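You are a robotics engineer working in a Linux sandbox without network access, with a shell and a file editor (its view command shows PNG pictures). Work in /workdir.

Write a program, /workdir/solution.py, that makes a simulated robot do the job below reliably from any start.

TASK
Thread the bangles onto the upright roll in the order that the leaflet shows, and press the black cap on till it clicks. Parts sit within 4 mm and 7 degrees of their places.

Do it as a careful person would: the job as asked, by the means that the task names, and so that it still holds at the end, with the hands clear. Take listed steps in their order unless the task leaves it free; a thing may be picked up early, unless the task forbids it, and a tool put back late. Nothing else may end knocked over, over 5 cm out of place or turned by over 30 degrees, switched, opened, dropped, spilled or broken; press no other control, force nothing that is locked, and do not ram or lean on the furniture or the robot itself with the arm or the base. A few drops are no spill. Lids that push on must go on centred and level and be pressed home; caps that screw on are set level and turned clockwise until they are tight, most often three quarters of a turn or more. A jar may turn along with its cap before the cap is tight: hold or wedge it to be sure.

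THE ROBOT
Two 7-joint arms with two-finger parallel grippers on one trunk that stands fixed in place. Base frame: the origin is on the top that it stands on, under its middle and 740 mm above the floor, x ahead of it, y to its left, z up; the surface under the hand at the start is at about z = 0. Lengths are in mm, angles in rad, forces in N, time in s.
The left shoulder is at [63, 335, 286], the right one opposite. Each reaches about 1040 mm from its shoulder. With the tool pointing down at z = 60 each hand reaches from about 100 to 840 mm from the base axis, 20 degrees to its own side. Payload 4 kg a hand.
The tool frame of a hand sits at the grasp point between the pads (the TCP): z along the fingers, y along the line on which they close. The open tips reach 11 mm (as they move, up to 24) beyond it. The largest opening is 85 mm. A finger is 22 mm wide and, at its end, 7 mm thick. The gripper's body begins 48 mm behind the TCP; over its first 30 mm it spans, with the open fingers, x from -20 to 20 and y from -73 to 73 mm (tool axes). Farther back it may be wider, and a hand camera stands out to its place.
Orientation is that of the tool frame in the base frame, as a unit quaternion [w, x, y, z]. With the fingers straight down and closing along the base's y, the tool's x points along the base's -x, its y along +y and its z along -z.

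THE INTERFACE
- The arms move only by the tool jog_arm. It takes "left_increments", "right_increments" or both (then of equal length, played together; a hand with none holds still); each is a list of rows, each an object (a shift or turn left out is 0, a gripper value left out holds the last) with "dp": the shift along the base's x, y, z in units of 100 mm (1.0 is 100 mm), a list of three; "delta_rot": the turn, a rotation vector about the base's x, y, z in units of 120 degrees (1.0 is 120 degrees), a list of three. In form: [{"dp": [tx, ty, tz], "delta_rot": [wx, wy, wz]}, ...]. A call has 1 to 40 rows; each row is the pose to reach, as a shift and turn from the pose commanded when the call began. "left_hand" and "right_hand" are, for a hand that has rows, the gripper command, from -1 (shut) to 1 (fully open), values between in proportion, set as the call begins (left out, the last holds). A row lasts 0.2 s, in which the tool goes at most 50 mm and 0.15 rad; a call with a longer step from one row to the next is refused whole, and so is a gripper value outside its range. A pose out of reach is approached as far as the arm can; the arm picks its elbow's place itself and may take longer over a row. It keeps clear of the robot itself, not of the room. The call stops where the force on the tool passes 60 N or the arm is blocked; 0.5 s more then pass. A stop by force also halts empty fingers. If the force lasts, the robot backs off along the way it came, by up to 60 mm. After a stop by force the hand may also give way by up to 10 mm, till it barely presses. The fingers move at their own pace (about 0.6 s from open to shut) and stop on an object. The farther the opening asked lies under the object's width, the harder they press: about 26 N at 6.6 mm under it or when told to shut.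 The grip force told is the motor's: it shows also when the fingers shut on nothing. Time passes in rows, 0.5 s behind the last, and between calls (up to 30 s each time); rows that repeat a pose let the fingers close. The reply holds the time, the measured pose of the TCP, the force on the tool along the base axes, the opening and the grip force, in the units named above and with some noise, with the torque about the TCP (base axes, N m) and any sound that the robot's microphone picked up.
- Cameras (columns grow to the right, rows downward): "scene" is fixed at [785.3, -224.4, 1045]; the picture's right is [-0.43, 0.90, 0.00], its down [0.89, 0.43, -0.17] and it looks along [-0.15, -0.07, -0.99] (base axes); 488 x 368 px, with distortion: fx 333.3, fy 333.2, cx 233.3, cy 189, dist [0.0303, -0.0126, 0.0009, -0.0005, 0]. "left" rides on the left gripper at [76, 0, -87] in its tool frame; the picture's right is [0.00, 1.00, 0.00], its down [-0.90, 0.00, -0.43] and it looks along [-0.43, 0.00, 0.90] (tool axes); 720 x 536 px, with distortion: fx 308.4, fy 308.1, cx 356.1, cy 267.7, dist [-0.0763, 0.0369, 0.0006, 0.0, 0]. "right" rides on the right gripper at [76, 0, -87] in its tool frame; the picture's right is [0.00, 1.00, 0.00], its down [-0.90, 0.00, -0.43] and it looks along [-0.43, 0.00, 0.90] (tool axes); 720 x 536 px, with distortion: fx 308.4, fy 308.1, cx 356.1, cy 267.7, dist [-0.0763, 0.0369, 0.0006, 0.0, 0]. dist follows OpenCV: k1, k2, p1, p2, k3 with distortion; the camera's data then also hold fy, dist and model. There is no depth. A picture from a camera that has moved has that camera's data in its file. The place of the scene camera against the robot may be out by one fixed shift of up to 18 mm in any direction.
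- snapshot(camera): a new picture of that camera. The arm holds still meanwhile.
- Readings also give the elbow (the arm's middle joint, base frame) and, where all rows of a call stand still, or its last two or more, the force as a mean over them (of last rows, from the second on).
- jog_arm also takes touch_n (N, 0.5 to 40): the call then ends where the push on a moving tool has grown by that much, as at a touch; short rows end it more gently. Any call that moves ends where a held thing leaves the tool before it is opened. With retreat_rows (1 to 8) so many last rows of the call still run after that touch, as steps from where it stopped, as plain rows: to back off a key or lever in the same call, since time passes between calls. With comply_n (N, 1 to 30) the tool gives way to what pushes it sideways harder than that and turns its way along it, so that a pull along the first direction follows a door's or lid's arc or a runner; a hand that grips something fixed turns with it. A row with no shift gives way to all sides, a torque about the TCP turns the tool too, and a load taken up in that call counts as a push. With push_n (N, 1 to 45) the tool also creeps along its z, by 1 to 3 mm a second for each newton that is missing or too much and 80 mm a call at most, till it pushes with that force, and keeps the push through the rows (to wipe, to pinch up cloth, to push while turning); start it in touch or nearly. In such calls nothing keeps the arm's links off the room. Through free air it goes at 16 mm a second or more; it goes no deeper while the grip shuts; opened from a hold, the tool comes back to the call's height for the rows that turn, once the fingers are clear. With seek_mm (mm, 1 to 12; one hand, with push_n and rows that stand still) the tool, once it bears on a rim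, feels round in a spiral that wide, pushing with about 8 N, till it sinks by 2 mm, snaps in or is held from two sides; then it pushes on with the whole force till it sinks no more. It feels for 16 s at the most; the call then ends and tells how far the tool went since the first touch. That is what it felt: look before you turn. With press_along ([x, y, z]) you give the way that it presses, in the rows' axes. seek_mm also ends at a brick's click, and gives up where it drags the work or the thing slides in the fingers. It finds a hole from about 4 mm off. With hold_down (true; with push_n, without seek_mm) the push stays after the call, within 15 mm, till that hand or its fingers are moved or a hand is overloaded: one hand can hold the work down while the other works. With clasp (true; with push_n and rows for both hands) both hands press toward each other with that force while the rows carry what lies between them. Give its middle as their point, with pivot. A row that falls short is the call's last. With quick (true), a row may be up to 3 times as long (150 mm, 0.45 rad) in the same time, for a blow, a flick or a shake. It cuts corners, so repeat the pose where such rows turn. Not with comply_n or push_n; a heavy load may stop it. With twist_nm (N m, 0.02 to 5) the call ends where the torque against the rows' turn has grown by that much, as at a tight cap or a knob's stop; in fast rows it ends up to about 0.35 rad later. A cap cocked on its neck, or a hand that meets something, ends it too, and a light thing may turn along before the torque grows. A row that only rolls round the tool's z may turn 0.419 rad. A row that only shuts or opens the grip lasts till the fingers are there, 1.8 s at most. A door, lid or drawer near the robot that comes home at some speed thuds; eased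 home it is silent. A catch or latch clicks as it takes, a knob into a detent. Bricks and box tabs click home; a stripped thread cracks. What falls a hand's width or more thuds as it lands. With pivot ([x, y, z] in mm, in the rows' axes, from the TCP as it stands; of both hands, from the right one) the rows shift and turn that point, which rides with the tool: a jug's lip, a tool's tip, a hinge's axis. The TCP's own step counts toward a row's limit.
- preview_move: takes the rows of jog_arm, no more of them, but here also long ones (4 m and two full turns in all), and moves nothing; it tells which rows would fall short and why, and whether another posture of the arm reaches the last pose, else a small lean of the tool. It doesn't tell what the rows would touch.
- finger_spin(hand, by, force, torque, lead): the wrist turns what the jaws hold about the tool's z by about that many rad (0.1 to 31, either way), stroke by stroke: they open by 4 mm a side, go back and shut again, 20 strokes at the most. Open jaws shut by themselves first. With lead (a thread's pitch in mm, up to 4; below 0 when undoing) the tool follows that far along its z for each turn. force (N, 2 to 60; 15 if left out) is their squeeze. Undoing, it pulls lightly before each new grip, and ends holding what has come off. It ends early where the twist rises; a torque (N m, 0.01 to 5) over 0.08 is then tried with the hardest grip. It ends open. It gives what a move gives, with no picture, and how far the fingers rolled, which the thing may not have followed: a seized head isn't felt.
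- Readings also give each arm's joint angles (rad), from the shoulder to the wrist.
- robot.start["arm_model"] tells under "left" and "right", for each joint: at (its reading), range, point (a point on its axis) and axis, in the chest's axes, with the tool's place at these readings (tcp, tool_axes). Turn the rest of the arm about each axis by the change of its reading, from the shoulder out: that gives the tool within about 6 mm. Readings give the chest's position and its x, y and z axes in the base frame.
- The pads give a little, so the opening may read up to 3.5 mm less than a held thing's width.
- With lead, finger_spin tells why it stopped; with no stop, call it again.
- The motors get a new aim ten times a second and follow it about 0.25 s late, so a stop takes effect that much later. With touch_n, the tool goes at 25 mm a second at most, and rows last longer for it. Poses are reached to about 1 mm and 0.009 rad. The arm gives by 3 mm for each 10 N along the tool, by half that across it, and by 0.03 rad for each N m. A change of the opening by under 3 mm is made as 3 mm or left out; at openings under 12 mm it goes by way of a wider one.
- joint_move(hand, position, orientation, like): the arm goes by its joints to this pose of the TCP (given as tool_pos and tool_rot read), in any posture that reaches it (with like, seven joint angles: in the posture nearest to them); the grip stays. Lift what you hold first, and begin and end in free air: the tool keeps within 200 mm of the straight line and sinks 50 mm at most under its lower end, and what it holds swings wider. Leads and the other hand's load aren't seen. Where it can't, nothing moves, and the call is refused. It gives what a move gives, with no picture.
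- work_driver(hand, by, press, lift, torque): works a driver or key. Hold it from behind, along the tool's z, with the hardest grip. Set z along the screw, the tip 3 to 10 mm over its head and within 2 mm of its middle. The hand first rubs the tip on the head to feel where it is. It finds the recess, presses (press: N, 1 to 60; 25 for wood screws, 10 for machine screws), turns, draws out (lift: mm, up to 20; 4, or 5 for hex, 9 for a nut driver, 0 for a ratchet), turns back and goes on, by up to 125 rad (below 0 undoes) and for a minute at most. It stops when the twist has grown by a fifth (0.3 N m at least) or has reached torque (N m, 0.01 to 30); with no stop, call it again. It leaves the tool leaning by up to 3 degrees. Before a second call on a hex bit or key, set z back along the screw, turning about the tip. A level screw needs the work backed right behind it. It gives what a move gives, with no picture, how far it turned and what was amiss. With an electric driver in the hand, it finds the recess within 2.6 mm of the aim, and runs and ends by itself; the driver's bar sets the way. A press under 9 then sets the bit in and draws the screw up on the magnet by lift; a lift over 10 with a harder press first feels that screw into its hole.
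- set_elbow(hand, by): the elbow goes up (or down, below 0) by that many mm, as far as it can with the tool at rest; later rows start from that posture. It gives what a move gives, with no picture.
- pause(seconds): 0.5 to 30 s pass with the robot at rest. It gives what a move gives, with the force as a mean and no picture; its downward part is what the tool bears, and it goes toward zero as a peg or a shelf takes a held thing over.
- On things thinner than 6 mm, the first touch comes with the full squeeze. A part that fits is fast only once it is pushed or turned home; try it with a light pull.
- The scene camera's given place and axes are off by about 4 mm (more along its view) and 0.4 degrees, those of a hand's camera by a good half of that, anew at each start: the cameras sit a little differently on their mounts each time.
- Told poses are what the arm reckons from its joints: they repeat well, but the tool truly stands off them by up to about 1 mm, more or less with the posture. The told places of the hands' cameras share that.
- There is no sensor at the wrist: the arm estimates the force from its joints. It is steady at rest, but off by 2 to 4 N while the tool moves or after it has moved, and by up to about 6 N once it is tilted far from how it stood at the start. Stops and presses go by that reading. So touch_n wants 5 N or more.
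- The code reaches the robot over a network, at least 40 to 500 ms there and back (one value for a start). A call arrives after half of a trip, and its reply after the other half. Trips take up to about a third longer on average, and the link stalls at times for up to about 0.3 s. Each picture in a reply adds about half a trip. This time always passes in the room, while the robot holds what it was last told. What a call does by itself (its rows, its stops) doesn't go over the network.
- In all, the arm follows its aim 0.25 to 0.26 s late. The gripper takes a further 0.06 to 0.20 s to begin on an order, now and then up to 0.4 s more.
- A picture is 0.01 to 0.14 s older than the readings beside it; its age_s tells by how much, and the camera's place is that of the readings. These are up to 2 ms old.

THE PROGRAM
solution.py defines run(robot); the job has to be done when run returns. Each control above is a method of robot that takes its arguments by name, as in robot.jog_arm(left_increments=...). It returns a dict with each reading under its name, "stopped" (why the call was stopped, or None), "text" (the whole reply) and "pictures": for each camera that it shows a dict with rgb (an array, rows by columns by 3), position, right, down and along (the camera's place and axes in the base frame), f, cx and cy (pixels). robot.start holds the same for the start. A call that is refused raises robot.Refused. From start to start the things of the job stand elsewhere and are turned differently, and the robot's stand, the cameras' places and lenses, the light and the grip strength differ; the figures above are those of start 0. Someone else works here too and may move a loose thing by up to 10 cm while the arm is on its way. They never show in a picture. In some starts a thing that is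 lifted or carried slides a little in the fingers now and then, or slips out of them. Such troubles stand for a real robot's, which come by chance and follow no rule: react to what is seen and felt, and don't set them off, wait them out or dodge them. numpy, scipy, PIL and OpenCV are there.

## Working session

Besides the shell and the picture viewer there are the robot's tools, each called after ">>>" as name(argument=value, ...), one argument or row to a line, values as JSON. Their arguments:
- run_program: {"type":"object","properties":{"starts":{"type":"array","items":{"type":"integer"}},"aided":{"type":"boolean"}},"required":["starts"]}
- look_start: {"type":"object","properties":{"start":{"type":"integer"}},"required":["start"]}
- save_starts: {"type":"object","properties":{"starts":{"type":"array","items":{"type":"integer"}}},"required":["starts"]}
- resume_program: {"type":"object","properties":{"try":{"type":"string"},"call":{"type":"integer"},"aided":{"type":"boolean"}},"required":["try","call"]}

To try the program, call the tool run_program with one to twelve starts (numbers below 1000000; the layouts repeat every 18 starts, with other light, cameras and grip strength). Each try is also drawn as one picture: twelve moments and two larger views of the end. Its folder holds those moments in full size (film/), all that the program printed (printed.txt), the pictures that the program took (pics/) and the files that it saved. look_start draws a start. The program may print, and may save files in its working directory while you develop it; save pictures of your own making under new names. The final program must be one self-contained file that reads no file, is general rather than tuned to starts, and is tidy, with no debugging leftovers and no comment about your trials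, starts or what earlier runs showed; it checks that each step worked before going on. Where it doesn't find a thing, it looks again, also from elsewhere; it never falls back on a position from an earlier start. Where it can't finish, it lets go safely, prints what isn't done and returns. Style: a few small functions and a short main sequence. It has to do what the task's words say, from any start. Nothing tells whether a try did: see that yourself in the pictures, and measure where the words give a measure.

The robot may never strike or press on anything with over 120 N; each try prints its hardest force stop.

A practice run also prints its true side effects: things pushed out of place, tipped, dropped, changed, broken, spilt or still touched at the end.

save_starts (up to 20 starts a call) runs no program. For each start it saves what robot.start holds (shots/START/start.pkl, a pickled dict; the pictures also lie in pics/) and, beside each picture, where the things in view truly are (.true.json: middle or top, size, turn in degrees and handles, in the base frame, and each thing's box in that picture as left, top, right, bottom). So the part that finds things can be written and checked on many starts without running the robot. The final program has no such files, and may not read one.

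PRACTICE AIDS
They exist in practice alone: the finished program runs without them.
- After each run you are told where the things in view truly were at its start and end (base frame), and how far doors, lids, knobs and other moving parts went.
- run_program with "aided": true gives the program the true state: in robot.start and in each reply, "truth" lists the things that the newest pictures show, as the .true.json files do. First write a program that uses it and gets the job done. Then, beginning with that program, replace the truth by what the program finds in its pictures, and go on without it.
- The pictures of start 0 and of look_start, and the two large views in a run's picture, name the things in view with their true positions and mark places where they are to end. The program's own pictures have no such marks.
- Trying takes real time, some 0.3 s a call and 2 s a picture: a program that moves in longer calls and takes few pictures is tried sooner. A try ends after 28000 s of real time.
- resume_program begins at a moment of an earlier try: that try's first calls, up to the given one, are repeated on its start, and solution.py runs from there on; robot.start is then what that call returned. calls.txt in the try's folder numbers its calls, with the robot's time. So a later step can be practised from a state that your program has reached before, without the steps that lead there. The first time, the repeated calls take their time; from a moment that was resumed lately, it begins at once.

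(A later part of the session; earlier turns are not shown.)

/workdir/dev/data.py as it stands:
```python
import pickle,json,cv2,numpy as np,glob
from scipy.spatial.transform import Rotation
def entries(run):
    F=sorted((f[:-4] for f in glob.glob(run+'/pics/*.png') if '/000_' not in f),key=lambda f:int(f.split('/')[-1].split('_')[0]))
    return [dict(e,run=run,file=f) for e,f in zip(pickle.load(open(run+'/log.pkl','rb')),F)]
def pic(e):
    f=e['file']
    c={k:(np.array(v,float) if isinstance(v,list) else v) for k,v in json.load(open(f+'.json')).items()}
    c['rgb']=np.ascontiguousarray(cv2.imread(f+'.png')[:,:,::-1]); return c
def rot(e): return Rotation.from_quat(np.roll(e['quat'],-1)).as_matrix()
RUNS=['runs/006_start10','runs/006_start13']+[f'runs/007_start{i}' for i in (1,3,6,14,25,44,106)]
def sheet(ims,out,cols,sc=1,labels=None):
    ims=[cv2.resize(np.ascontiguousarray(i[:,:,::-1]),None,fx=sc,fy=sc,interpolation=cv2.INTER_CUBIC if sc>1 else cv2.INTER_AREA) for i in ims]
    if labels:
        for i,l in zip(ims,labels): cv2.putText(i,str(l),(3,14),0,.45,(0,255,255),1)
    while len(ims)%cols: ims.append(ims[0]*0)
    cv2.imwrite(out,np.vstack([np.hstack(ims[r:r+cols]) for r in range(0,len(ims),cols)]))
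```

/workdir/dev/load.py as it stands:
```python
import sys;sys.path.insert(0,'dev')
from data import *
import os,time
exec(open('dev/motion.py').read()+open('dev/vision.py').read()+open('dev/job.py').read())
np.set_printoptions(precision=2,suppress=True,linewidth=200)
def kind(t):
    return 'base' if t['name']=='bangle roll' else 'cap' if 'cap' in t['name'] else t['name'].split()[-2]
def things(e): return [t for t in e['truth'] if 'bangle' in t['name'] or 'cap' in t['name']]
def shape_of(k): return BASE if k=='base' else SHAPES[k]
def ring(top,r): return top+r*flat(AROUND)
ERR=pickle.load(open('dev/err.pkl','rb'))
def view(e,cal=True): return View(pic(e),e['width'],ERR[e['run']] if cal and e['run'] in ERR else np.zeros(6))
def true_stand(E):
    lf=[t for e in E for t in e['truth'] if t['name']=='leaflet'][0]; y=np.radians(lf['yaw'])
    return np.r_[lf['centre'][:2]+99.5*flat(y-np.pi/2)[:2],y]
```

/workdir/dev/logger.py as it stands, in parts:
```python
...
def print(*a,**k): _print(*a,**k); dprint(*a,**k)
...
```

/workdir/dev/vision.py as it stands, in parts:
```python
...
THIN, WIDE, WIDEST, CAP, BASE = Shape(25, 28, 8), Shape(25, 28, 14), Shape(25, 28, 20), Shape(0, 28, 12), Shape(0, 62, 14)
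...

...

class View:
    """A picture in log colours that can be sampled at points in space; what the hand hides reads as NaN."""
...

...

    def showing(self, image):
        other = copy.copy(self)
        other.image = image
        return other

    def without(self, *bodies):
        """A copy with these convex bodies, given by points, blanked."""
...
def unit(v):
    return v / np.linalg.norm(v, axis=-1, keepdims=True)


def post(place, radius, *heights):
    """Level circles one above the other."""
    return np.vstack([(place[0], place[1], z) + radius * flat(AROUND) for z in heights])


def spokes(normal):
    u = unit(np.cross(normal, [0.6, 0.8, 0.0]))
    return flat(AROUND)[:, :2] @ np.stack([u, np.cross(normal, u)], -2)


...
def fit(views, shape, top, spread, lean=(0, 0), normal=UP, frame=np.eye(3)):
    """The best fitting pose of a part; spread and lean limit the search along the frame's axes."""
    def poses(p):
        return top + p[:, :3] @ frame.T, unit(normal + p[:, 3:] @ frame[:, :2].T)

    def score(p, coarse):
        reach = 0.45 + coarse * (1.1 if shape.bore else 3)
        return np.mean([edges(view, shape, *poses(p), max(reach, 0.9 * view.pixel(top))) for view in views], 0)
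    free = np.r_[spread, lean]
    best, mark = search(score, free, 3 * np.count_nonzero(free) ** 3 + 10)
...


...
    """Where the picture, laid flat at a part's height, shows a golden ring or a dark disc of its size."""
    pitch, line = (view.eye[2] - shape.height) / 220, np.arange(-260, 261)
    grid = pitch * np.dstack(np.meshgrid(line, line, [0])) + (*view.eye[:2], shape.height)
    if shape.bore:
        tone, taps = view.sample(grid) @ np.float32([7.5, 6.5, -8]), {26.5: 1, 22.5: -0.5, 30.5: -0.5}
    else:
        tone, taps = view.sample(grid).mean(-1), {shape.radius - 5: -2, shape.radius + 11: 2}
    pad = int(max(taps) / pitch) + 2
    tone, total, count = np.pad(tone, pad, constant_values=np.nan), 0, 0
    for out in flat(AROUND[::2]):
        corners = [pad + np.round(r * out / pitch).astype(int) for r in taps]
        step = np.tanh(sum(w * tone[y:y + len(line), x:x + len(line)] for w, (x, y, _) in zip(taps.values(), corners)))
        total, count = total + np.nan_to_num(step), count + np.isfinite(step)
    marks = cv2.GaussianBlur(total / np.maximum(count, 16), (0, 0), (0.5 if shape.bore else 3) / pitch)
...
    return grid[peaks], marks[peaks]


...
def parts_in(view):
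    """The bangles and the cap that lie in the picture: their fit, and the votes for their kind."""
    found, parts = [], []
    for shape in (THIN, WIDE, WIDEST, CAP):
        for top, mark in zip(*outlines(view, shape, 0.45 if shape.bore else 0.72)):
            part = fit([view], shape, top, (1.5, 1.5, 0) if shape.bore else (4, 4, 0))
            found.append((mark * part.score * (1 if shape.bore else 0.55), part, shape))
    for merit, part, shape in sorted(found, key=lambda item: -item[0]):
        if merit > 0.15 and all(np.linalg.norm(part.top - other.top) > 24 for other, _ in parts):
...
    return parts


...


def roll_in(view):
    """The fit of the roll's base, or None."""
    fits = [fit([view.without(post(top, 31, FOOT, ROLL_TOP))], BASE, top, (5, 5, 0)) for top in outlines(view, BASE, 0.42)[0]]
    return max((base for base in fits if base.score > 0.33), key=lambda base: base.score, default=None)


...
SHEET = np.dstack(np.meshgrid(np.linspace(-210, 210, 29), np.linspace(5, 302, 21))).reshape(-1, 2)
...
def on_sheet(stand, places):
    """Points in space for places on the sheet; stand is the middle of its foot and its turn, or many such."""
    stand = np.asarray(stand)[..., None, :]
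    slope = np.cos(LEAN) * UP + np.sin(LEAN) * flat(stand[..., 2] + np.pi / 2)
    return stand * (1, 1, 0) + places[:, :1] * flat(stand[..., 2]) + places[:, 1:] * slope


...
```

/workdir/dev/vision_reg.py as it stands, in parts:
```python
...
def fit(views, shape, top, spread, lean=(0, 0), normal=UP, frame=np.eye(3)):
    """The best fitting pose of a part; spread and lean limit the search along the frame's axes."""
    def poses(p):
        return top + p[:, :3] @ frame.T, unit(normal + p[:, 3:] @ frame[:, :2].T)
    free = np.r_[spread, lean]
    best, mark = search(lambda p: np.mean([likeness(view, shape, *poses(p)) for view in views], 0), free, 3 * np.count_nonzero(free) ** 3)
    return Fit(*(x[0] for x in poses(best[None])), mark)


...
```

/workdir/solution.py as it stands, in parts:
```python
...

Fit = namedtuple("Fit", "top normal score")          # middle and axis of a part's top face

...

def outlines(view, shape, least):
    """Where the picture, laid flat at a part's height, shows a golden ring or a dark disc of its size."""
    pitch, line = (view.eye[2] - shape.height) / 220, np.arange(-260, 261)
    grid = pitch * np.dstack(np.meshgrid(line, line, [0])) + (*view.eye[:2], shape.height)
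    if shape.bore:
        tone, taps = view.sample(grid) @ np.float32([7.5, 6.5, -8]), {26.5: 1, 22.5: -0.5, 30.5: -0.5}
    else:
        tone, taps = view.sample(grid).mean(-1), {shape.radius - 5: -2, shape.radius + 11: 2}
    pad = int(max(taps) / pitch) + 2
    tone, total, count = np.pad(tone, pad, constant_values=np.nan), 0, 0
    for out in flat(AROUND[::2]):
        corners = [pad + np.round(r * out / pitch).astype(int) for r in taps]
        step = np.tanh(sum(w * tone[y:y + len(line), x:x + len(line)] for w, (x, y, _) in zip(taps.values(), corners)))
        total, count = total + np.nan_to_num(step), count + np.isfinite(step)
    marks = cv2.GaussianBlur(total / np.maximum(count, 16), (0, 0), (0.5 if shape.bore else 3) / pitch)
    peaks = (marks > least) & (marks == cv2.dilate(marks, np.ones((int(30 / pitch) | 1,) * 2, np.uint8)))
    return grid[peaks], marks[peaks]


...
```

View /workdir/v/a.png

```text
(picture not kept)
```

```bash
cd /workdir
python3 - <<'E'
import re,glob,numpy as np
H=np.cumsum([14,8,8,8,8,8,20,8,8,8,8,8,14])+20; D=[]
for f in glob.glob('runs/0[01][089]_*/dev.txt'):
    s=[float(a) for a,b in re.findall(r'stack_top -> ([\d.]+) \nis_on -> (\w+)',open(f).read()) if b=='True']
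    if len(s)==13: D.append(s-H)
D=np.array(D); print(len(D),D.min(0),D.max(0),sep='\n')
s=open('dev/vision.py').read()
s=s.replace('Fit = namedtuple("Fit", "top normal score")          # middle and axis of a part\'s top face','Fit = namedtuple("Fit", "top normal shape score")    # top, normal: the middle and the axis of a part\'s upper face')
s=s.replace("return Fit(*(x[0] for x in poses(best[None])), mark)","return Fit(*(x[0] for x in poses(best[None])), shape, mark)")
s=s.replace("def outlines(view, shape, least):","def outlines(view, shape, least, apart=30):").replace("int(30 / pitch) | 1","int(apart / pitch) | 1")
s=s.replace('''    def showing(self, image):''','''    def behind(self, point, height):
        """The point at that height on the same line of sight."""
        return self.eye + (point - self.eye) * (self.eye[2] - height) / (self.eye[2] - point[2])

    def showing(self, image):''')
s=s.replace('''def roll_in(view):''','''def leaning_near(view, level):
    """The fit of a bangle that leans on something, be it the one that was taken as level or one over it; or None."""
    sight, found = unit(view.eye - level.top), []
    frame = np.column_stack([*spokes(sight)[[0, 12]], sight])
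    for start in [level.top] + [top for top in outlines(view, WIDE, 0.25, 8)[0] if 5 < np.linalg.norm(top - view.behind(level.top, top[2])) < 55]:
        free = max((fit([view], shape, view.behind(start, shape.height + 7), (2, 2, 4), (0.13, 0.13), frame=frame)
                    for shape in (THIN, WIDE, WIDEST)), key=lambda free: free.score)
        found.append(free)
    return found


def roll_in(view):''')
open('dev/vision.py','w').write(s)
E
cat > dev/t_lean.py <<'E'
exec(open('dev/load.py').read())
import glob
out=[]
for run in sorted(glob.glob('runs/011_*')+glob.glob('runs/009_*')+glob.glob('runs/010_start[136]'))[int(sys.argv[1])::2]:
    E=entries(run); lf=on_sheet(true_stand(E),SHEET)
    for i,e in enumerate(E):
        tag=e['tag'].split()[0]
        if not e['truth'] or not(tag=='dlow' or tag=='close_in' and e['pos'][2]<120): continue
        T=things(e); v=View(pic(e),e['width'],e['error']).without(lf,*[post(t['centre'],31,20,170) for t in T if kind(t)=='base'])
        P=[f for f,vo in parts_in(v) if np.linalg.norm((f.top-e['pos'])[:2])<40 and f.shape.bore]
        if not P: continue
        f=min(P,key=lambda f:np.linalg.norm((f.top-e['pos'])[:2])); t0=time.time(); F=leaning_near(v,f)
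        L=[t for t in T if kind(t) not in('base','cap') and 3<t['tilt']<177 and np.linalg.norm((t['centre']-f.top)[:2])<55]
        out.append(dict(run=run,i=i,level=tuple(f[:2])+(f.shape.height,f.score),F=[(g.score,np.degrees(np.arccos(g.normal[2])),g.top[2]-g.shape.height,g.shape.height,np.linalg.norm(v.behind(g.top,f.top[2])-f.top),min([np.linalg.norm(g.top-g.normal*g.shape.height/2-t['centre']) for t in L],default=99)) for g in F],lean=bool(L),t=time.time()-t0))
pickle.dump(out,open(f'/tmp/lean{sys.argv[1]}.pkl','wb'))
E
sed -i 's/found.append((mark \* part.score \* (1 if shape.bore else 0.55), part, shape))/found.append((mark * part.score * (1 if shape.bore else 0.55), part, shape))/' dev/vision.py
export OMP_NUM_THREADS=1; python3 dev/t_lean.py 0 & python3 dev/t_lean.py 1; wait
cat > /tmp/l4.py <<'E'
import pickle,numpy as np
np.set_printoptions(precision=2,suppress=True,linewidth=200)
D=pickle.load(open('/tmp/lean0.pkl','rb'))+pickle.load(open('/tmp/lean1.pkl','rb'))
print(len(D),'time',np.percentile([d['t'] for d in D],[50,100]))
for d in D:
    if d['lean']: print(d['run'][5:],d['i'],round(d['level'][3],2),[tuple(np.round(f,2 if k==0 else 0).item() for k,f in enumerate(g)) for g in sorted(d['F'],reverse=True)[:4]])
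N=np.array([(g[0]/d['level'][3],*g[:5]) for d in D if not d['lean'] for g in d['F'] if g[1]>6 and g[2]>2])
print(len(N)); print(N[np.argsort(-N[:,0])[:8]]); print(N[np.argsort(-N[:,1])[:5]])
E
python3 /tmp/l4.py
```

```text
16
[-1.  -0.5 -0.5 -1.  -1.  -1.  -2.  -2.  -2.  -1.5 -2.  -2.  -3. ]
[ 1.   1.5  1.5  1.   1.   0.5  0.5  0.  -0.5  0.   0.  -0.5 -0.5]
186 time [ 1.25 14.78]
011_start15 11 0.34 [(0.46, 15.0, 4.0, 8, 0.0, 1.0), (0.45, 1.0, -1.0, 8, 28.0, 31.0), (0.38, 19.0, -12.0, 20, 81.0, 86.0)]
011_start15 17 0.46 [(0.47, 15.0, 6.0, 8, 16.0, 1.0), (0.46, 1.0, -2.0, 8, 0.0, 21.0), (0.26, 47.0, 44.0, 8, 61.0, 55.0), (0.25, 51.0, 38.0, 20, 60.0, 55.0)]
011_start15 23 0.25 [(0.48, 19.0, 8.0, 20, 4.0, 1.0), (0.48, 20.0, 8.0, 20, 3.0, 1.0), (0.48, 19.0, 8.0, 20, 4.0, 1.0), (0.34, 9.0, 17.0, 20, 5.0, 11.0)]
011_start15 35 0.32 [(0.47, 0.0, 1.0, 8, 51.0, 52.0), (0.46, 9.0, 11.0, 8, 1.0, 1.0), (0.42, 37.0, 10.0, 8, 3.0, 2.0), (0.33, 2.0, -3.0, 20, 0.0, 9.0)]
011_start0 17 0.28 [(0.42, 1.0, -2.0, 8, 31.0, 32.0), (0.33, 11.0, 4.0, 8, 1.0, 1.0), (0.27, 10.0, 32.0, 8, 75.0, 53.0), (0.27, 10.0, 32.0, 8, 75.0, 52.0)]
011_start0 34 0.37 [(0.42, 4.0, 5.0, 8, 32.0, 0.0), (0.39, 11.0, 3.0, 8, 27.0, 3.0), (0.39, 11.0, 3.0, 8, 27.0, 3.0), (0.38, 3.0, -3.0, 8, 0.0, 25.0)]
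011_start2 13 0.4 [(0.5, 17.0, 6.0, 8, 13.0, 2.0), (0.44, 38.0, -7.0, 20, 15.0, 8.0), (0.24, 43.0, 19.0, 8, 54.0, 52.0), (0.24, 43.0, 21.0, 8, 56.0, 52.0)]
011_start2 59 0.37 [(0.46, 12.0, 5.0, 8, 3.0, 1.0), (0.45, 14.0, 6.0, 8, 51.0, 2.0), (0.22, 8.0, -1.0, 8, 51.0, 53.0), (0.16, 46.0, 49.0, 14, 64.0, 57.0)]
293
[[ 1.02  0.43  8.71  4.5   8.    0.28]
 [ 1.02  0.47  8.77  5.87  8.    0.58]
 [ 1.01  0.47 14.12  5.85  8.   57.46]
 [ 0.99  0.42 28.14  3.    8.    4.06]
 [ 0.97  0.37  9.61  4.04  8.    0.77]
 [ 0.97  0.41 28.42  3.07  8.    4.05]
 [ 0.97  0.4  46.27 95.48  8.   96.72]
 [ 0.95  0.39 36.68  2.12  8.    5.59]]
[[ 1.01  0.47 14.12  5.85  8.   57.46]
 [ 1.02  0.47  8.77  5.87  8.    0.58]
 [ 1.02  0.43  8.71  4.5   8.    0.28]
 [ 0.92  0.42 34.86  4.93  8.    5.49]
 [ 0.92  0.42 34.91  2.32  8.    4.69]]
```

```bash
cd /workdir && cat build.sh && cat dev/motion.py
```

```text
#!/bin/sh
# build.sh dev|final
cd /workdir
if [ "$1" = dev ]; then cat dev/motion.py dev/vision.py dev/job.py dev/logger.py > solution.py; else cat dev/motion.py dev/vision.py dev/job.py > solution.py; fi
python3 -m py_compile solution.py && wc -l solution.py
import copy
from collections import namedtuple

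import cv2
import numpy as np
from scipy.optimize import least_squares
from scipy.spatial import cKDTree
from scipy.spatial.transform import Rotation

UP = np.array([0.0, 0.0, 1.0])
SHOULDER = np.array([62.0, -335.0, 286.0])
UPPER_ARM, FOREARM, WRIST_TO_TCP = 421.0, 314.0, 310.0
TIP = 20.0                      # finger tips beyond the TCP when they hold a part
CRUISE = 215.0                  # the least height for going across: over the roll, wherever it stands
OPEN, GRIP = 69.0, 46.0         # openings round a part and for holding it
HAND = np.array([               # spheres (x, y, z, radius) round the hand, in tool axes
    (0, 38, 8, 11), (0, -38, 8, 11), (0, 42, -14, 16), (0, -42, -14, 16),
    (0, 50, -40, 22), (0, -50, -40, 22), (0, 48, -66, 26), (0, -48, -66, 26),
    (0, 0, -90, 42), (76, 0, -98, 34), (0, 0, -140, 48), (0, 0, -200, 52), (0, 0, -260, 55)], float)

Pose = namedtuple("Pose", "pos head tilt")   # head: the camera's side; tilt: the fingers' lean to it


def flat(angle):
    return np.stack([np.cos(angle), np.sin(angle), 0 * angle], -1)


def bearing(point):
    return np.arctan2(point[1] - SHOULDER[1], point[0] - SHOULDER[0])


def axes(head, tilt):
    x = np.cos(tilt) * flat(head) + np.sin(tilt) * UP
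    z = np.sin(tilt) * flat(head) - np.cos(tilt) * UP
    return np.column_stack([x, np.cross(z, x), z])


def posture(pose):
    """Wrist and elbow with the elbow straight up, or None where the arm would near a limit."""
    z = axes(pose.head, pose.tilt)[:, 2]
    wrist = pose.pos - WRIST_TO_TCP * z
    span, out = np.linalg.norm(wrist - SHOULDER), flat(bearing(wrist))
    if not 285 < span < 715 or abs(pose.head - bearing(wrist)) > 2.2 or abs(pose.head) > 3:
        return None
    rise = np.arcsin((wrist[2] - SHOULDER[2]) / span) + np.arccos(
        (UPPER_ARM ** 2 + span ** 2 - FOREARM ** 2) / (2 * UPPER_ARM * span))
    elbow = SHOULDER + UPPER_ARM * (np.cos(rise) * out + np.sin(rise) * UP)
    bend, side = np.cross((wrist - elbow) / FOREARM, z), np.cross(UP, out)
    if rise > 1.7 or bend @ side < max(0.15, 0.6 * np.linalg.norm(bend)) or (wrist - elbow) @ z < -0.33 * FOREARM:
        return None
    return wrist, elbow


def clearance(pose, obstacles):
    """Least distance from hand and forearm to the obstacles; very low if the pose is out of reach."""
    joints = posture(pose)
    if joints is None:
        return -999.0
    centres = np.vstack([pose.pos + HAND[:, :3] @ axes(pose.head, pose.tilt).T, np.linspace(*joints, 5)])
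    return (obstacles.query(centres)[0] - np.r_[HAND[:, 3], [56.0] * 5]).min()


def between(a, b, step=35.0):
    turn = abs(b.head - a.head) + abs(b.tilt - a.tilt)
    n = int(max(np.linalg.norm(b.pos - a.pos) / step, turn / 0.13)) + 1
    return [Pose(*(p + (q - p) * k / n for p, q in zip(a, b))) for k in range(1, n + 1)]


def shifted(pose, by):
    return pose._replace(pos=pose.pos + by)


def at_height(pose, z):
    return shifted(pose, (z - pose.pos[2]) * UP)


def in_reach(pose):
    """The nearest pose at the same height that the arm takes with ease."""
    for by in sorted(range(-300, 301, 10), key=abs):
        near = shifted(pose, by * flat(bearing(pose.pos)))
        if posture(near):
            return near
    return pose


class Arm:
    """The right arm with its latest readings."""

    def __init__(self, robot):
        self.robot, self.now, self.clicked = robot, robot.start, False

    @property
    def rot(self):
        return Rotation.from_quat(np.roll(self.now["right_tool_rot"], -1)).as_matrix()

    @property
    def pose(self):
        r = self.rot
        return Pose(np.array(self.now["right_tool_pos"]), np.arctan2(r[0, 1], -r[1, 1]), np.arctan2(r[2, 0], -r[2, 2]))

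    @property
    def width(self):
        return self.now["right_width"]

    @property
    def holds(self):
        return GRIP + 4 < self.width < OPEN - 6

    def follow(self, path, width=None, **options):
        """Plays the poses as rows; true if the arm went all the way."""
        if width is not None:
            options["right_hand"] = width / 42.5 - 1
        for first in range(0, len(path), 40):
            here, back = self.pose.pos, self.rot.T
            rows = [{"dp": list((p.pos - here) / 100),
                     "delta_rot": list(Rotation.from_matrix(axes(p.head, p.tilt) @ back).as_rotvec(degrees=True) / 120)}
                    for p in path[first:first + 40]]
            self.now = self.robot.jog_arm(right_increments=rows, **options)
            self.clicked |= "snap" in self.now["text"]
            if self.now["stopped"] or "out of reach" in self.now["text"]:
                return False
        return True

    def go(self, goal, step=35.0, rest=1, **options):
        return self.follow(between(self.pose, goal, step) + [goal] * rest, **options)

    def grip(self, width):
        self.follow([self.pose] * 3, width)

    def travel(self, goal, obstacles, width=None):
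        """Goes up, across and down, by the lowest way that stays clear of the obstacles."""
        start, best = self.pose, None
        need = min(35.0, clearance(start, obstacles) - 3, clearance(goal, obstacles) - 3)
        for height in np.arange(CRUISE, 420, 40):
            stops = [start] + [in_reach(at_height(p, max(height, p.pos[2]))) for p in (start, goal)] + [goal]
            path = [in_reach(p) for a, b in zip(stops, stops[1:]) for p in between(a, b)][:-1] + [goal]
            room = min(clearance(p, obstacles) for p in path)
            if best is None or room > best[0]:
                best = room, path
            if room >= need:
                break
        path = [p for a, b in zip([start] + best[1], best[1]) for p in between(a, b, 45.0)]
        return self.follow(path + [goal], width)


def get_ready(arm):
    """Swings the left arm aside and brings the right one elbow up, its camera on the far side."""
    def rows(shift):
        return [{"dp": list(p / 100)} for p in np.linspace(0 * shift, shift, 13)[1:]]
    left, right = (np.array(arm.now[hand + "_tool_pos"]) for hand in ("left", "right"))
    arm.now = arm.robot.jog_arm(left_increments=rows((560, 300, 330) - left), right_increments=rows((390 - right[2]) * UP))
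    arm.now = arm.robot.jog_arm(right_increments=rows((500, -370, 390) - arm.pose.pos))
    quat = np.roll(Rotation.from_matrix(axes(0.0, 0.0)).as_quat(), 1)
    arm.now = arm.robot.joint_move(hand="right", position=[500, -370, 390], orientation=list(quat),
                                   like=[-0.08, 0.3, 0, 1.15, 0, 1.7, 0.08])


def plan_grasp(foot, obstacles, failed):
    """The plainest clear way to hold a part, with the tips just over its foot; None if out of reach."""
    ways, best = [], (np.inf, None)
    for turn in np.radians(np.arange(-100, 101, 10)):
        for tilt in np.radians(np.arange(-24, 49, 3)):
            head, aside = bearing(foot) + turn, np.clip(-30 * tilt, -8, 8)
            lowest = 1.5 + 11 * abs(np.sin(tilt)) + aside * np.sin(tilt)
            pose = Pose(foot + lowest * UP - axes(head, tilt) @ (aside, 0, TIP), head, tilt)
            ways.append((abs(tilt) + 0.12 * abs(turn) + sum(0.5 for other in failed if abs(other - head) < 0.4), pose))
    for cost, pose in sorted(ways, key=lambda way: way[0]):
        if cost < best[0] and posture(pose) and posture(shifted(pose, 45 * UP)):
            room = min(clearance(shifted(pose, h * UP), obstacles) for h in (0, 20, 45))
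            best = min(best, (cost + 0.05 * max(0, 12 - room), pose), key=lambda way: way[0])
    return best[1]


def best_head(pose_for, place, obstacles):
    """Of the poses that pose_for gives for a head, the plainest clear one; None if there is none."""
    poses = [pose_for(bearing(place) + turn) for turn in sorted(np.radians(np.arange(-105, 106, 15)), key=abs)]
    pose = max(poses, key=lambda pose: min(clearance(pose, obstacles), 25))
    return pose if clearance(pose, obstacles) > 3 else None
```

```bash
cd /workdir && cat dev/vision.py
```

```text
# ---------------------------------------------------------------- seeing

Shape = namedtuple("Shape", "bore radius height")
THIN, WIDE, WIDEST, CAP, BASE = Shape(25, 28, 8), Shape(25, 28, 14), Shape(25, 28, 20), Shape(0, 28, 12), Shape(0, 62, 14)
SHAPES = {"red": THIN, "green": THIN, "yellow": THIN, "white": THIN, "blue": WIDE, "pink": WIDEST, "cap": CAP}
COLOURS = {"red": (1.0, -0.05), "green": (-0.5, -0.72), "yellow": (0.19, -1.2),      # log of R/G and B/G over the table's
           "white": (-0.04, 0.11), "blue": (-0.22, 0.68), "pink": (0.55, 0.38)}
RIM = np.array([0.06, -0.25])                        # the golden rim's tint, into which a narrow wall blurs
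FOOT, ROLL_TOP = 20.0, 161.0                         # where the roll's shaft begins and ends
AROUND = np.linspace(0, 2 * np.pi, 48, endpoint=False)

Fit = namedtuple("Fit", "top normal shape score")    # top, normal: the middle and the axis of a part's upper face


class View:
    """A picture in log colours that can be sampled at points in space; what the hand hides reads as NaN."""

    def __init__(self, picture, opening, error):
        self.told, self.image = picture, np.log(cv2.GaussianBlur(picture["rgb"].astype(np.float32), (0, 0), 0.6) + 12)
        v, u = np.indices(self.image.shape[:2])
        x, y = (u - picture["cx"]) / picture["f"], (v - picture["cy"]) / picture["f"]
        self.image[(y > 0.1) & (abs(x) > 0.0039 * opening) | (y > 0.56)] = np.nan
        self.mount(error)

    def mount(self, error):
        """Corrects the told camera pose by a shift (mm) and a turn (mrad) in the camera's own axes."""
        told = np.column_stack([self.told[name] for name in ("right", "down", "along")])
        self.eye = self.told["position"] + told @ error[:3]
        self.axes = told @ Rotation.from_rotvec(error[3:] / 1000).as_matrix()
        return self

    def project(self, points):
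        x, y, z = np.moveaxis((points - self.eye) @ self.axes, -1, 0)
        x, y = x / np.maximum(z, 1), y / np.maximum(z, 1)
        r2, (k1, k2, p1, p2, k3), c = np.minimum(x * x + y * y, 4), self.told["dist"], self.told
        gain = 1 + r2 * (k1 + r2 * (k2 + r2 * k3))
        return np.stack([c["cx"] + c["f"] * (x * gain + 2 * p1 * x * y + p2 * (r2 + 2 * x * x)),
                         c["cy"] + c["fy"] * (y * gain + 2 * p2 * x * y + p1 * (r2 + 2 * y * y))], -1)

    def sample(self, points):
        uv = self.project(points).astype(np.float32).reshape(-1, points.shape[-2], 2)
        return cv2.remap(self.image, uv, None, cv2.INTER_LINEAR, borderValue=[np.nan] * 3).reshape(points.shape)

    def pixel(self, point):
        """Size of a pixel at that point, in mm."""
        return (point - self.eye) @ self.axes[:, 2] / self.told["f"]

    def behind(self, point, height):
        """The point at that height on the same line of sight."""
        return self.eye + (point - self.eye) * (self.eye[2] - height) / (self.eye[2] - point[2])

    def showing(self, image):
        other = copy.copy(self)
        other.image = image
        return other

    def without(self, *bodies):
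        """A copy with these convex bodies, given by points, blanked."""
        image = self.image.copy()
        for points in bodies:
            points = points[unit(points - self.eye) @ self.axes[:, 2] > 0.45]
            if len(points):
                cv2.fillConvexPoly(image, cv2.convexHull(self.project(points).astype(np.int32)), [np.nan] * 3)
        return self.showing(image)


def unit(v):
    return v / np.linalg.norm(v, axis=-1, keepdims=True)


def post(place, radius, *heights):
    """Level circles one above the other."""
    return np.vstack([(place[0], place[1], z) + radius * flat(AROUND) for z in heights])


def spokes(normal):
    u = unit(np.cross(normal, [0.6, 0.8, 0.0]))
    return flat(AROUND)[:, :2] @ np.stack([u, np.cross(normal, u)], -2)


def chroma(colour):
    return colour[..., [0, 2]] - colour[..., [1]]


def edges(view, shape, tops, normals, reach):
    """Mean contrast across the visible edges of a part, from 0 to 1, for many poses at once."""
    out, tops, (bore, radius, height) = spokes(normals), tops[:, None], shape
    towards = np.sum((view.eye - tops) * out, -1)
    lines = [(radius, height - 0.7, towards > radius), (radius, 0.3, towards <= radius)]
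    if bore:
        lines += [(radius, 0.7, towards > radius), (bore, 0.5, towards < np.inf), (bore, height - 0.3, towards < bore)]
    total = count = 0
    for r, depth, shown in lines:
        inside, outside = (view.sample(tops - depth * normals[:, None] + (r + by) * out) for by in (-reach, reach))
        light = (outside - inside).mean(-1)
        step = np.linalg.norm(outside - inside - 0.6 * light[..., None], axis=-1) if bore else light.clip(-0.1)
        shown = shown & np.isfinite(step)
        total, count = total + np.where(shown, step / (abs(step) + 0.35), 0).sum(1), count + shown.sum(1)
    return total / np.maximum(count, len(AROUND) * (1.4 if bore else 0.45))


def search(score, spread, crowd):
    """Maximises score(candidates, coarseness) round zero by drawing ever tighter crowds round the best."""
    rng, best, cover = np.random.default_rng(0), np.zeros(len(spread)), np.diag(np.square(spread, dtype=float))
    for k in range(12):
        tried = np.vstack([best, rng.multivariate_normal(best, cover, crowd * (3 if k == 0 else 1))])
        marks = score(tried, max(0, 1 - k / 6))
        elite = tried[np.argsort(-marks)[:5 + crowd // 30]]
        best, cover = elite[0], 0.15 * cover + (elite - elite[0]).T @ (elite - elite[0]) / len(elite)
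    return best, marks.max()


def fit(views, shape, top, spread, lean=(0, 0), normal=UP, frame=np.eye(3)):
    """The best fitting pose of a part; spread and lean limit the search along the frame's axes."""
    def poses(p):
        return top + p[:, :3] @ frame.T, unit(normal + p[:, 3:] @ frame[:, :2].T)

    def score(p, coarse):
        reach = 0.45 + coarse * (1.1 if shape.bore else 3)
        return np.mean([edges(view, shape, *poses(p), max(reach, 0.9 * view.pixel(top))) for view in views], 0)
    free = np.r_[spread, lean]
    best, mark = search(score, free, 3 * np.count_nonzero(free) ** 3 + 10)
    return Fit(*(x[0] for x in poses(best[None])), shape, mark)


def outlines(view, shape, least, apart=30):
    """Where the picture, laid flat at a part's height, shows a golden ring or a dark disc of its size."""
    pitch, line = (view.eye[2] - shape.height) / 220, np.arange(-260, 261)
    grid = pitch * np.dstack(np.meshgrid(line, line, [0])) + (*view.eye[:2], shape.height)
    if shape.bore:
        tone, taps = view.sample(grid) @ np.float32([7.5, 6.5, -8]), {26.5: 1, 22.5: -0.5, 30.5: -0.5}
    else:
        tone, taps = view.sample(grid).mean(-1), {shape.radius - 5: -2, shape.radius + 11: 2}
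    pad = int(max(taps) / pitch) + 2
    tone, total, count = np.pad(tone, pad, constant_values=np.nan), 0, 0
    for out in flat(AROUND[::2]):
        corners = [pad + np.round(r * out / pitch).astype(int) for r in taps]
        step = np.tanh(sum(w * tone[y:y + len(line), x:x + len(line)] for w, (x, y, _) in zip(taps.values(), corners)))
        total, count = total + np.nan_to_num(step), count + np.isfinite(step)
    marks = cv2.GaussianBlur(total / np.maximum(count, 16), (0, 0), (0.5 if shape.bore else 3) / pitch)
    peaks = (marks > least) & (marks == cv2.dilate(marks, np.ones((int(apart / pitch) | 1,) * 2, np.uint8)))
    return grid[peaks], marks[peaks]


def colour_votes(view, shape, top):
    """Evidence for each kind of part from its shape and its walls' tint: the wider they show, the more it counts."""
    heights = np.array([SHAPES[kind].height for kind in COLOURS])
    if not shape.bore:
        return np.r_[-9.0 + 0 * heights, 0]
    out = flat(AROUND)
    edge = top + np.where((view.eye - top) @ out.T > shape.radius, shape.radius, shape.bore)[:, None] * out
    seen = chroma(view.sample(edge - 0.55 * shape.height * UP) - np.nanmedian(view.sample(post(top, 40, 0)), 0))
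    slant = np.where(np.isfinite(seen[:, 0]), abs(np.sum(unit(view.eye - edge) * out, -1)), 0)
    widest = np.argsort(slant)[-10:]
    pure = 1 - np.exp(-np.square(slant[widest[0]] * heights / view.pixel(top) / 3.8))
    expected = RIM + np.linspace(0.65, 1.3, 8)[:, None, None] * pure[:, None] * (list(COLOURS.values()) - RIM)
    misfit = np.square((np.median(np.nan_to_num(seen[widest]), 0) - expected) / 0.05).sum(-1).min(0)
    votes = -pure[0] * np.log1p(misfit) - 2 * ((heights == THIN.height) & (shape != THIN))
    return np.r_[votes - votes.max(), -9.0]


def parts_in(view):
    """The bangles and the cap that lie in the picture: their fit, and the votes for their kind."""
    found, parts = [], []
    for shape in (THIN, WIDE, WIDEST, CAP):
        for top, mark in zip(*outlines(view, shape, 0.45 if shape.bore else 0.72)):
            part = fit([view], shape, top, (1.5, 1.5, 0) if shape.bore else (4, 4, 0))
            found.append((mark * part.score * (1 if shape.bore else 0.55), part, shape))
    for merit, part, shape in sorted(found, key=lambda item: -item[0]):
        if merit > 0.15 and all(np.linalg.norm(part.top - other.top) > 24 for other, _ in parts):
            parts.append((part, colour_votes(view, shape, part.top)))
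    return parts


def leaning_near(view, level):
    """The fit of a bangle that leans on something, be it the one that was taken as level or one over it; or None."""
    sight, found = unit(view.eye - level.top), []
    frame = np.column_stack([*spokes(sight)[[0, 12]], sight])
    for start in [level.top] + [top for top in outlines(view, WIDE, 0.25, 8)[0] if 5 < np.linalg.norm(top - view.behind(level.top, top[2])) < 55]:
        free = max((fit([view], shape, view.behind(start, shape.height + 7), (2, 2, 4), (0.13, 0.13), frame=frame)
                    for shape in (THIN, WIDE, WIDEST)), key=lambda free: free.score)
        found.append(free)
    return found


def roll_in(view):
    """The fit of the roll's base, or None."""
    fits = [fit([view.without(post(top, 31, FOOT, ROLL_TOP))], BASE, top, (5, 5, 0)) for top in outlines(view, BASE, 0.42)[0]]
    return max((base for base in fits if base.score > 0.33), key=lambda base: base.score, default=None)


def stack_top(view, roll):
    """The height down to which the shaft is bare; takes a slanting view."""
    heights = np.arange(ROLL_TOP - 5, FOOT - 8, -0.5)
    near = np.arctan2(*(view.eye - roll)[1::-1]) + np.linspace(-0.7, 0.7, 15)
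    tint = np.median(chroma(view.sample(roll * (1, 1, 0) + THIN.bore * flat(near) + heights[:, None, None] * UP)), 1)
    return heights[np.argmax(np.linalg.norm(tint - np.median(tint[:8], 0), axis=1) > 0.17)]


def capped(view, roll):
    """Whether the roll's top is dark like its base, rather than light like the table."""
    top, base, table = (np.nanmedian(view.sample(post(roll, *ring))) for ring in ((15, ROLL_TOP + 3), (52, BASE.height), (70, 0)))
    return top < (base + table) / 2


# ---------------------------------------------------------------- the leaflet

LEAN = 0.52                                          # an A3 sheet that leans back; places on it are (right, up)
SHEET = np.dstack(np.meshgrid(np.linspace(-210, 210, 29), np.linspace(5, 302, 21))).reshape(-1, 2)
CALLOUTS = np.array([(-144 + 67 * (k % 6), 266 - 87.7 * (k // 6)) for k in range(15)])
INKS = {"red": (0.59, 0, -0.31), "green": (-0.31, -0.37, -0.32), "yellow": (0.17, -0.47, -0.23), "white": (0, 0, -0.13),
        "blue": (-0.16, 0.55, -0.31), "pink": (0.6, 0.27, -0.19), "cap": (0, 0.05, -0.39)}        # tint and shade in print


def on_sheet(stand, places):
    """Points in space for places on the sheet; stand is the middle of its foot and its turn, or many such."""
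    stand = np.asarray(stand)[..., None, :]
    slope = np.cos(LEAN) * UP + np.sin(LEAN) * flat(stand[..., 2] + np.pi / 2)
    return stand * (1, 1, 0) + places[:, :1] * flat(stand[..., 2]) + places[:, 1:] * slope


def mean_contrast(views, stands, inner, outer, feature):
    """Mean over all views of how much more of the feature shows at the inner places than at the outer ones."""
    steps = np.tanh([(view.sample(on_sheet(stands, inner)) - view.sample(on_sheet(stands, outer))) @ feature for view in views])
    return (np.nansum(steps, 0) / (np.isfinite(steps).sum(0) + 0.5)).mean(1)


def refine_leaflet(views, stand, spread):
    """Lines the sheet up by its paper and its callouts, both bluer than what lies beside them."""
    rim = np.array([(x, 5) for x in range(-195, 196, 30)] + [(x, y) for x in (-210, 210) for y in (20, 40, 60, 80)])
    inward = np.where(rim[:, 1:] == 5, (0, 1), -np.sign(rim) * (1, 0))
    boxes = np.vstack([CALLOUTS + (-15, 4), CALLOUTS + (-12, 6), CALLOUTS + (0, -7)])
    paper = np.vstack([CALLOUTS + (-21, 4), CALLOUTS + (-25, 6), CALLOUTS + (4, -13)])

    def score(p, coarse):
        reach = (2 + 10 * coarse) * inward
        return np.mean([mean_contrast(views, stand + p, *pair, (-15, 0, 15)) for pair in ((rim + reach, rim - reach), (boxes, paper))], 0)
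    best, mark = search(score, (spread, spread, spread / 300), 250)
    return stand + best, mark


def find_leaflet(views):
    """The stand of the sheet and how well it fits; it is first sought as a rectangle full of print."""
    def printed(view):
        detail = np.nan_to_num(abs(view.image - cv2.GaussianBlur(view.image, (0, 0), 2)))
        return view.showing(cv2.GaussianBlur(np.minimum(detail, 0.12), (0, 0), 7) + 0 * view.image)
    rim = np.array([(x, y) for x in range(-175, 176, 50) for y in (40, 240)] + [(x, y) for x in (-175, 175) for y in (90, 140, 190)])
    beyond = rim + np.where(abs(rim - (0, 140)) >= (175, 100), np.sign(rim - (0, 140)) * 85, 0)
    busy, middle = [printed(view) for view in views], np.array([450, -450, np.pi / 2])
    best, _ = search(lambda p, _: mean_contrast(busy, middle + p, rim, beyond, (10, 10, 10)), (250, 250, 1.2), 1500)
    return refine_leaflet(views, middle + best, 15)


def read_step(views, stand, callout):
    """The kind of part that a step draws over its arrow, or None where that is hidden or unclear."""
    def ink(view, low):
        band = callout + [(x, y - low) for x in (-32, -30, -28, -19, -17, -15) for y in (-1, 0, 1)]
        paper = callout + [(x, y) for x in (-2, 4) for y in (-16, -24)]
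        seen = np.subtract(*(np.median(view.sample(on_sheet(stand, places)), 0) for places in (band, paper)))
        return [*chroma(seen), 0.3 * seen.mean()]
    inks = np.array([ink(view, low) for view in views for low in range(35, 41)])
    inks = inks[np.isfinite(inks).all(1)]
    off = sorted((np.linalg.norm(inks - printed, axis=1).min(initial=9), kind) for kind, printed in INKS.items())
    return off[0][1] if off[0][0] < min(0.15, 0.7 * off[1][0]) else None
```

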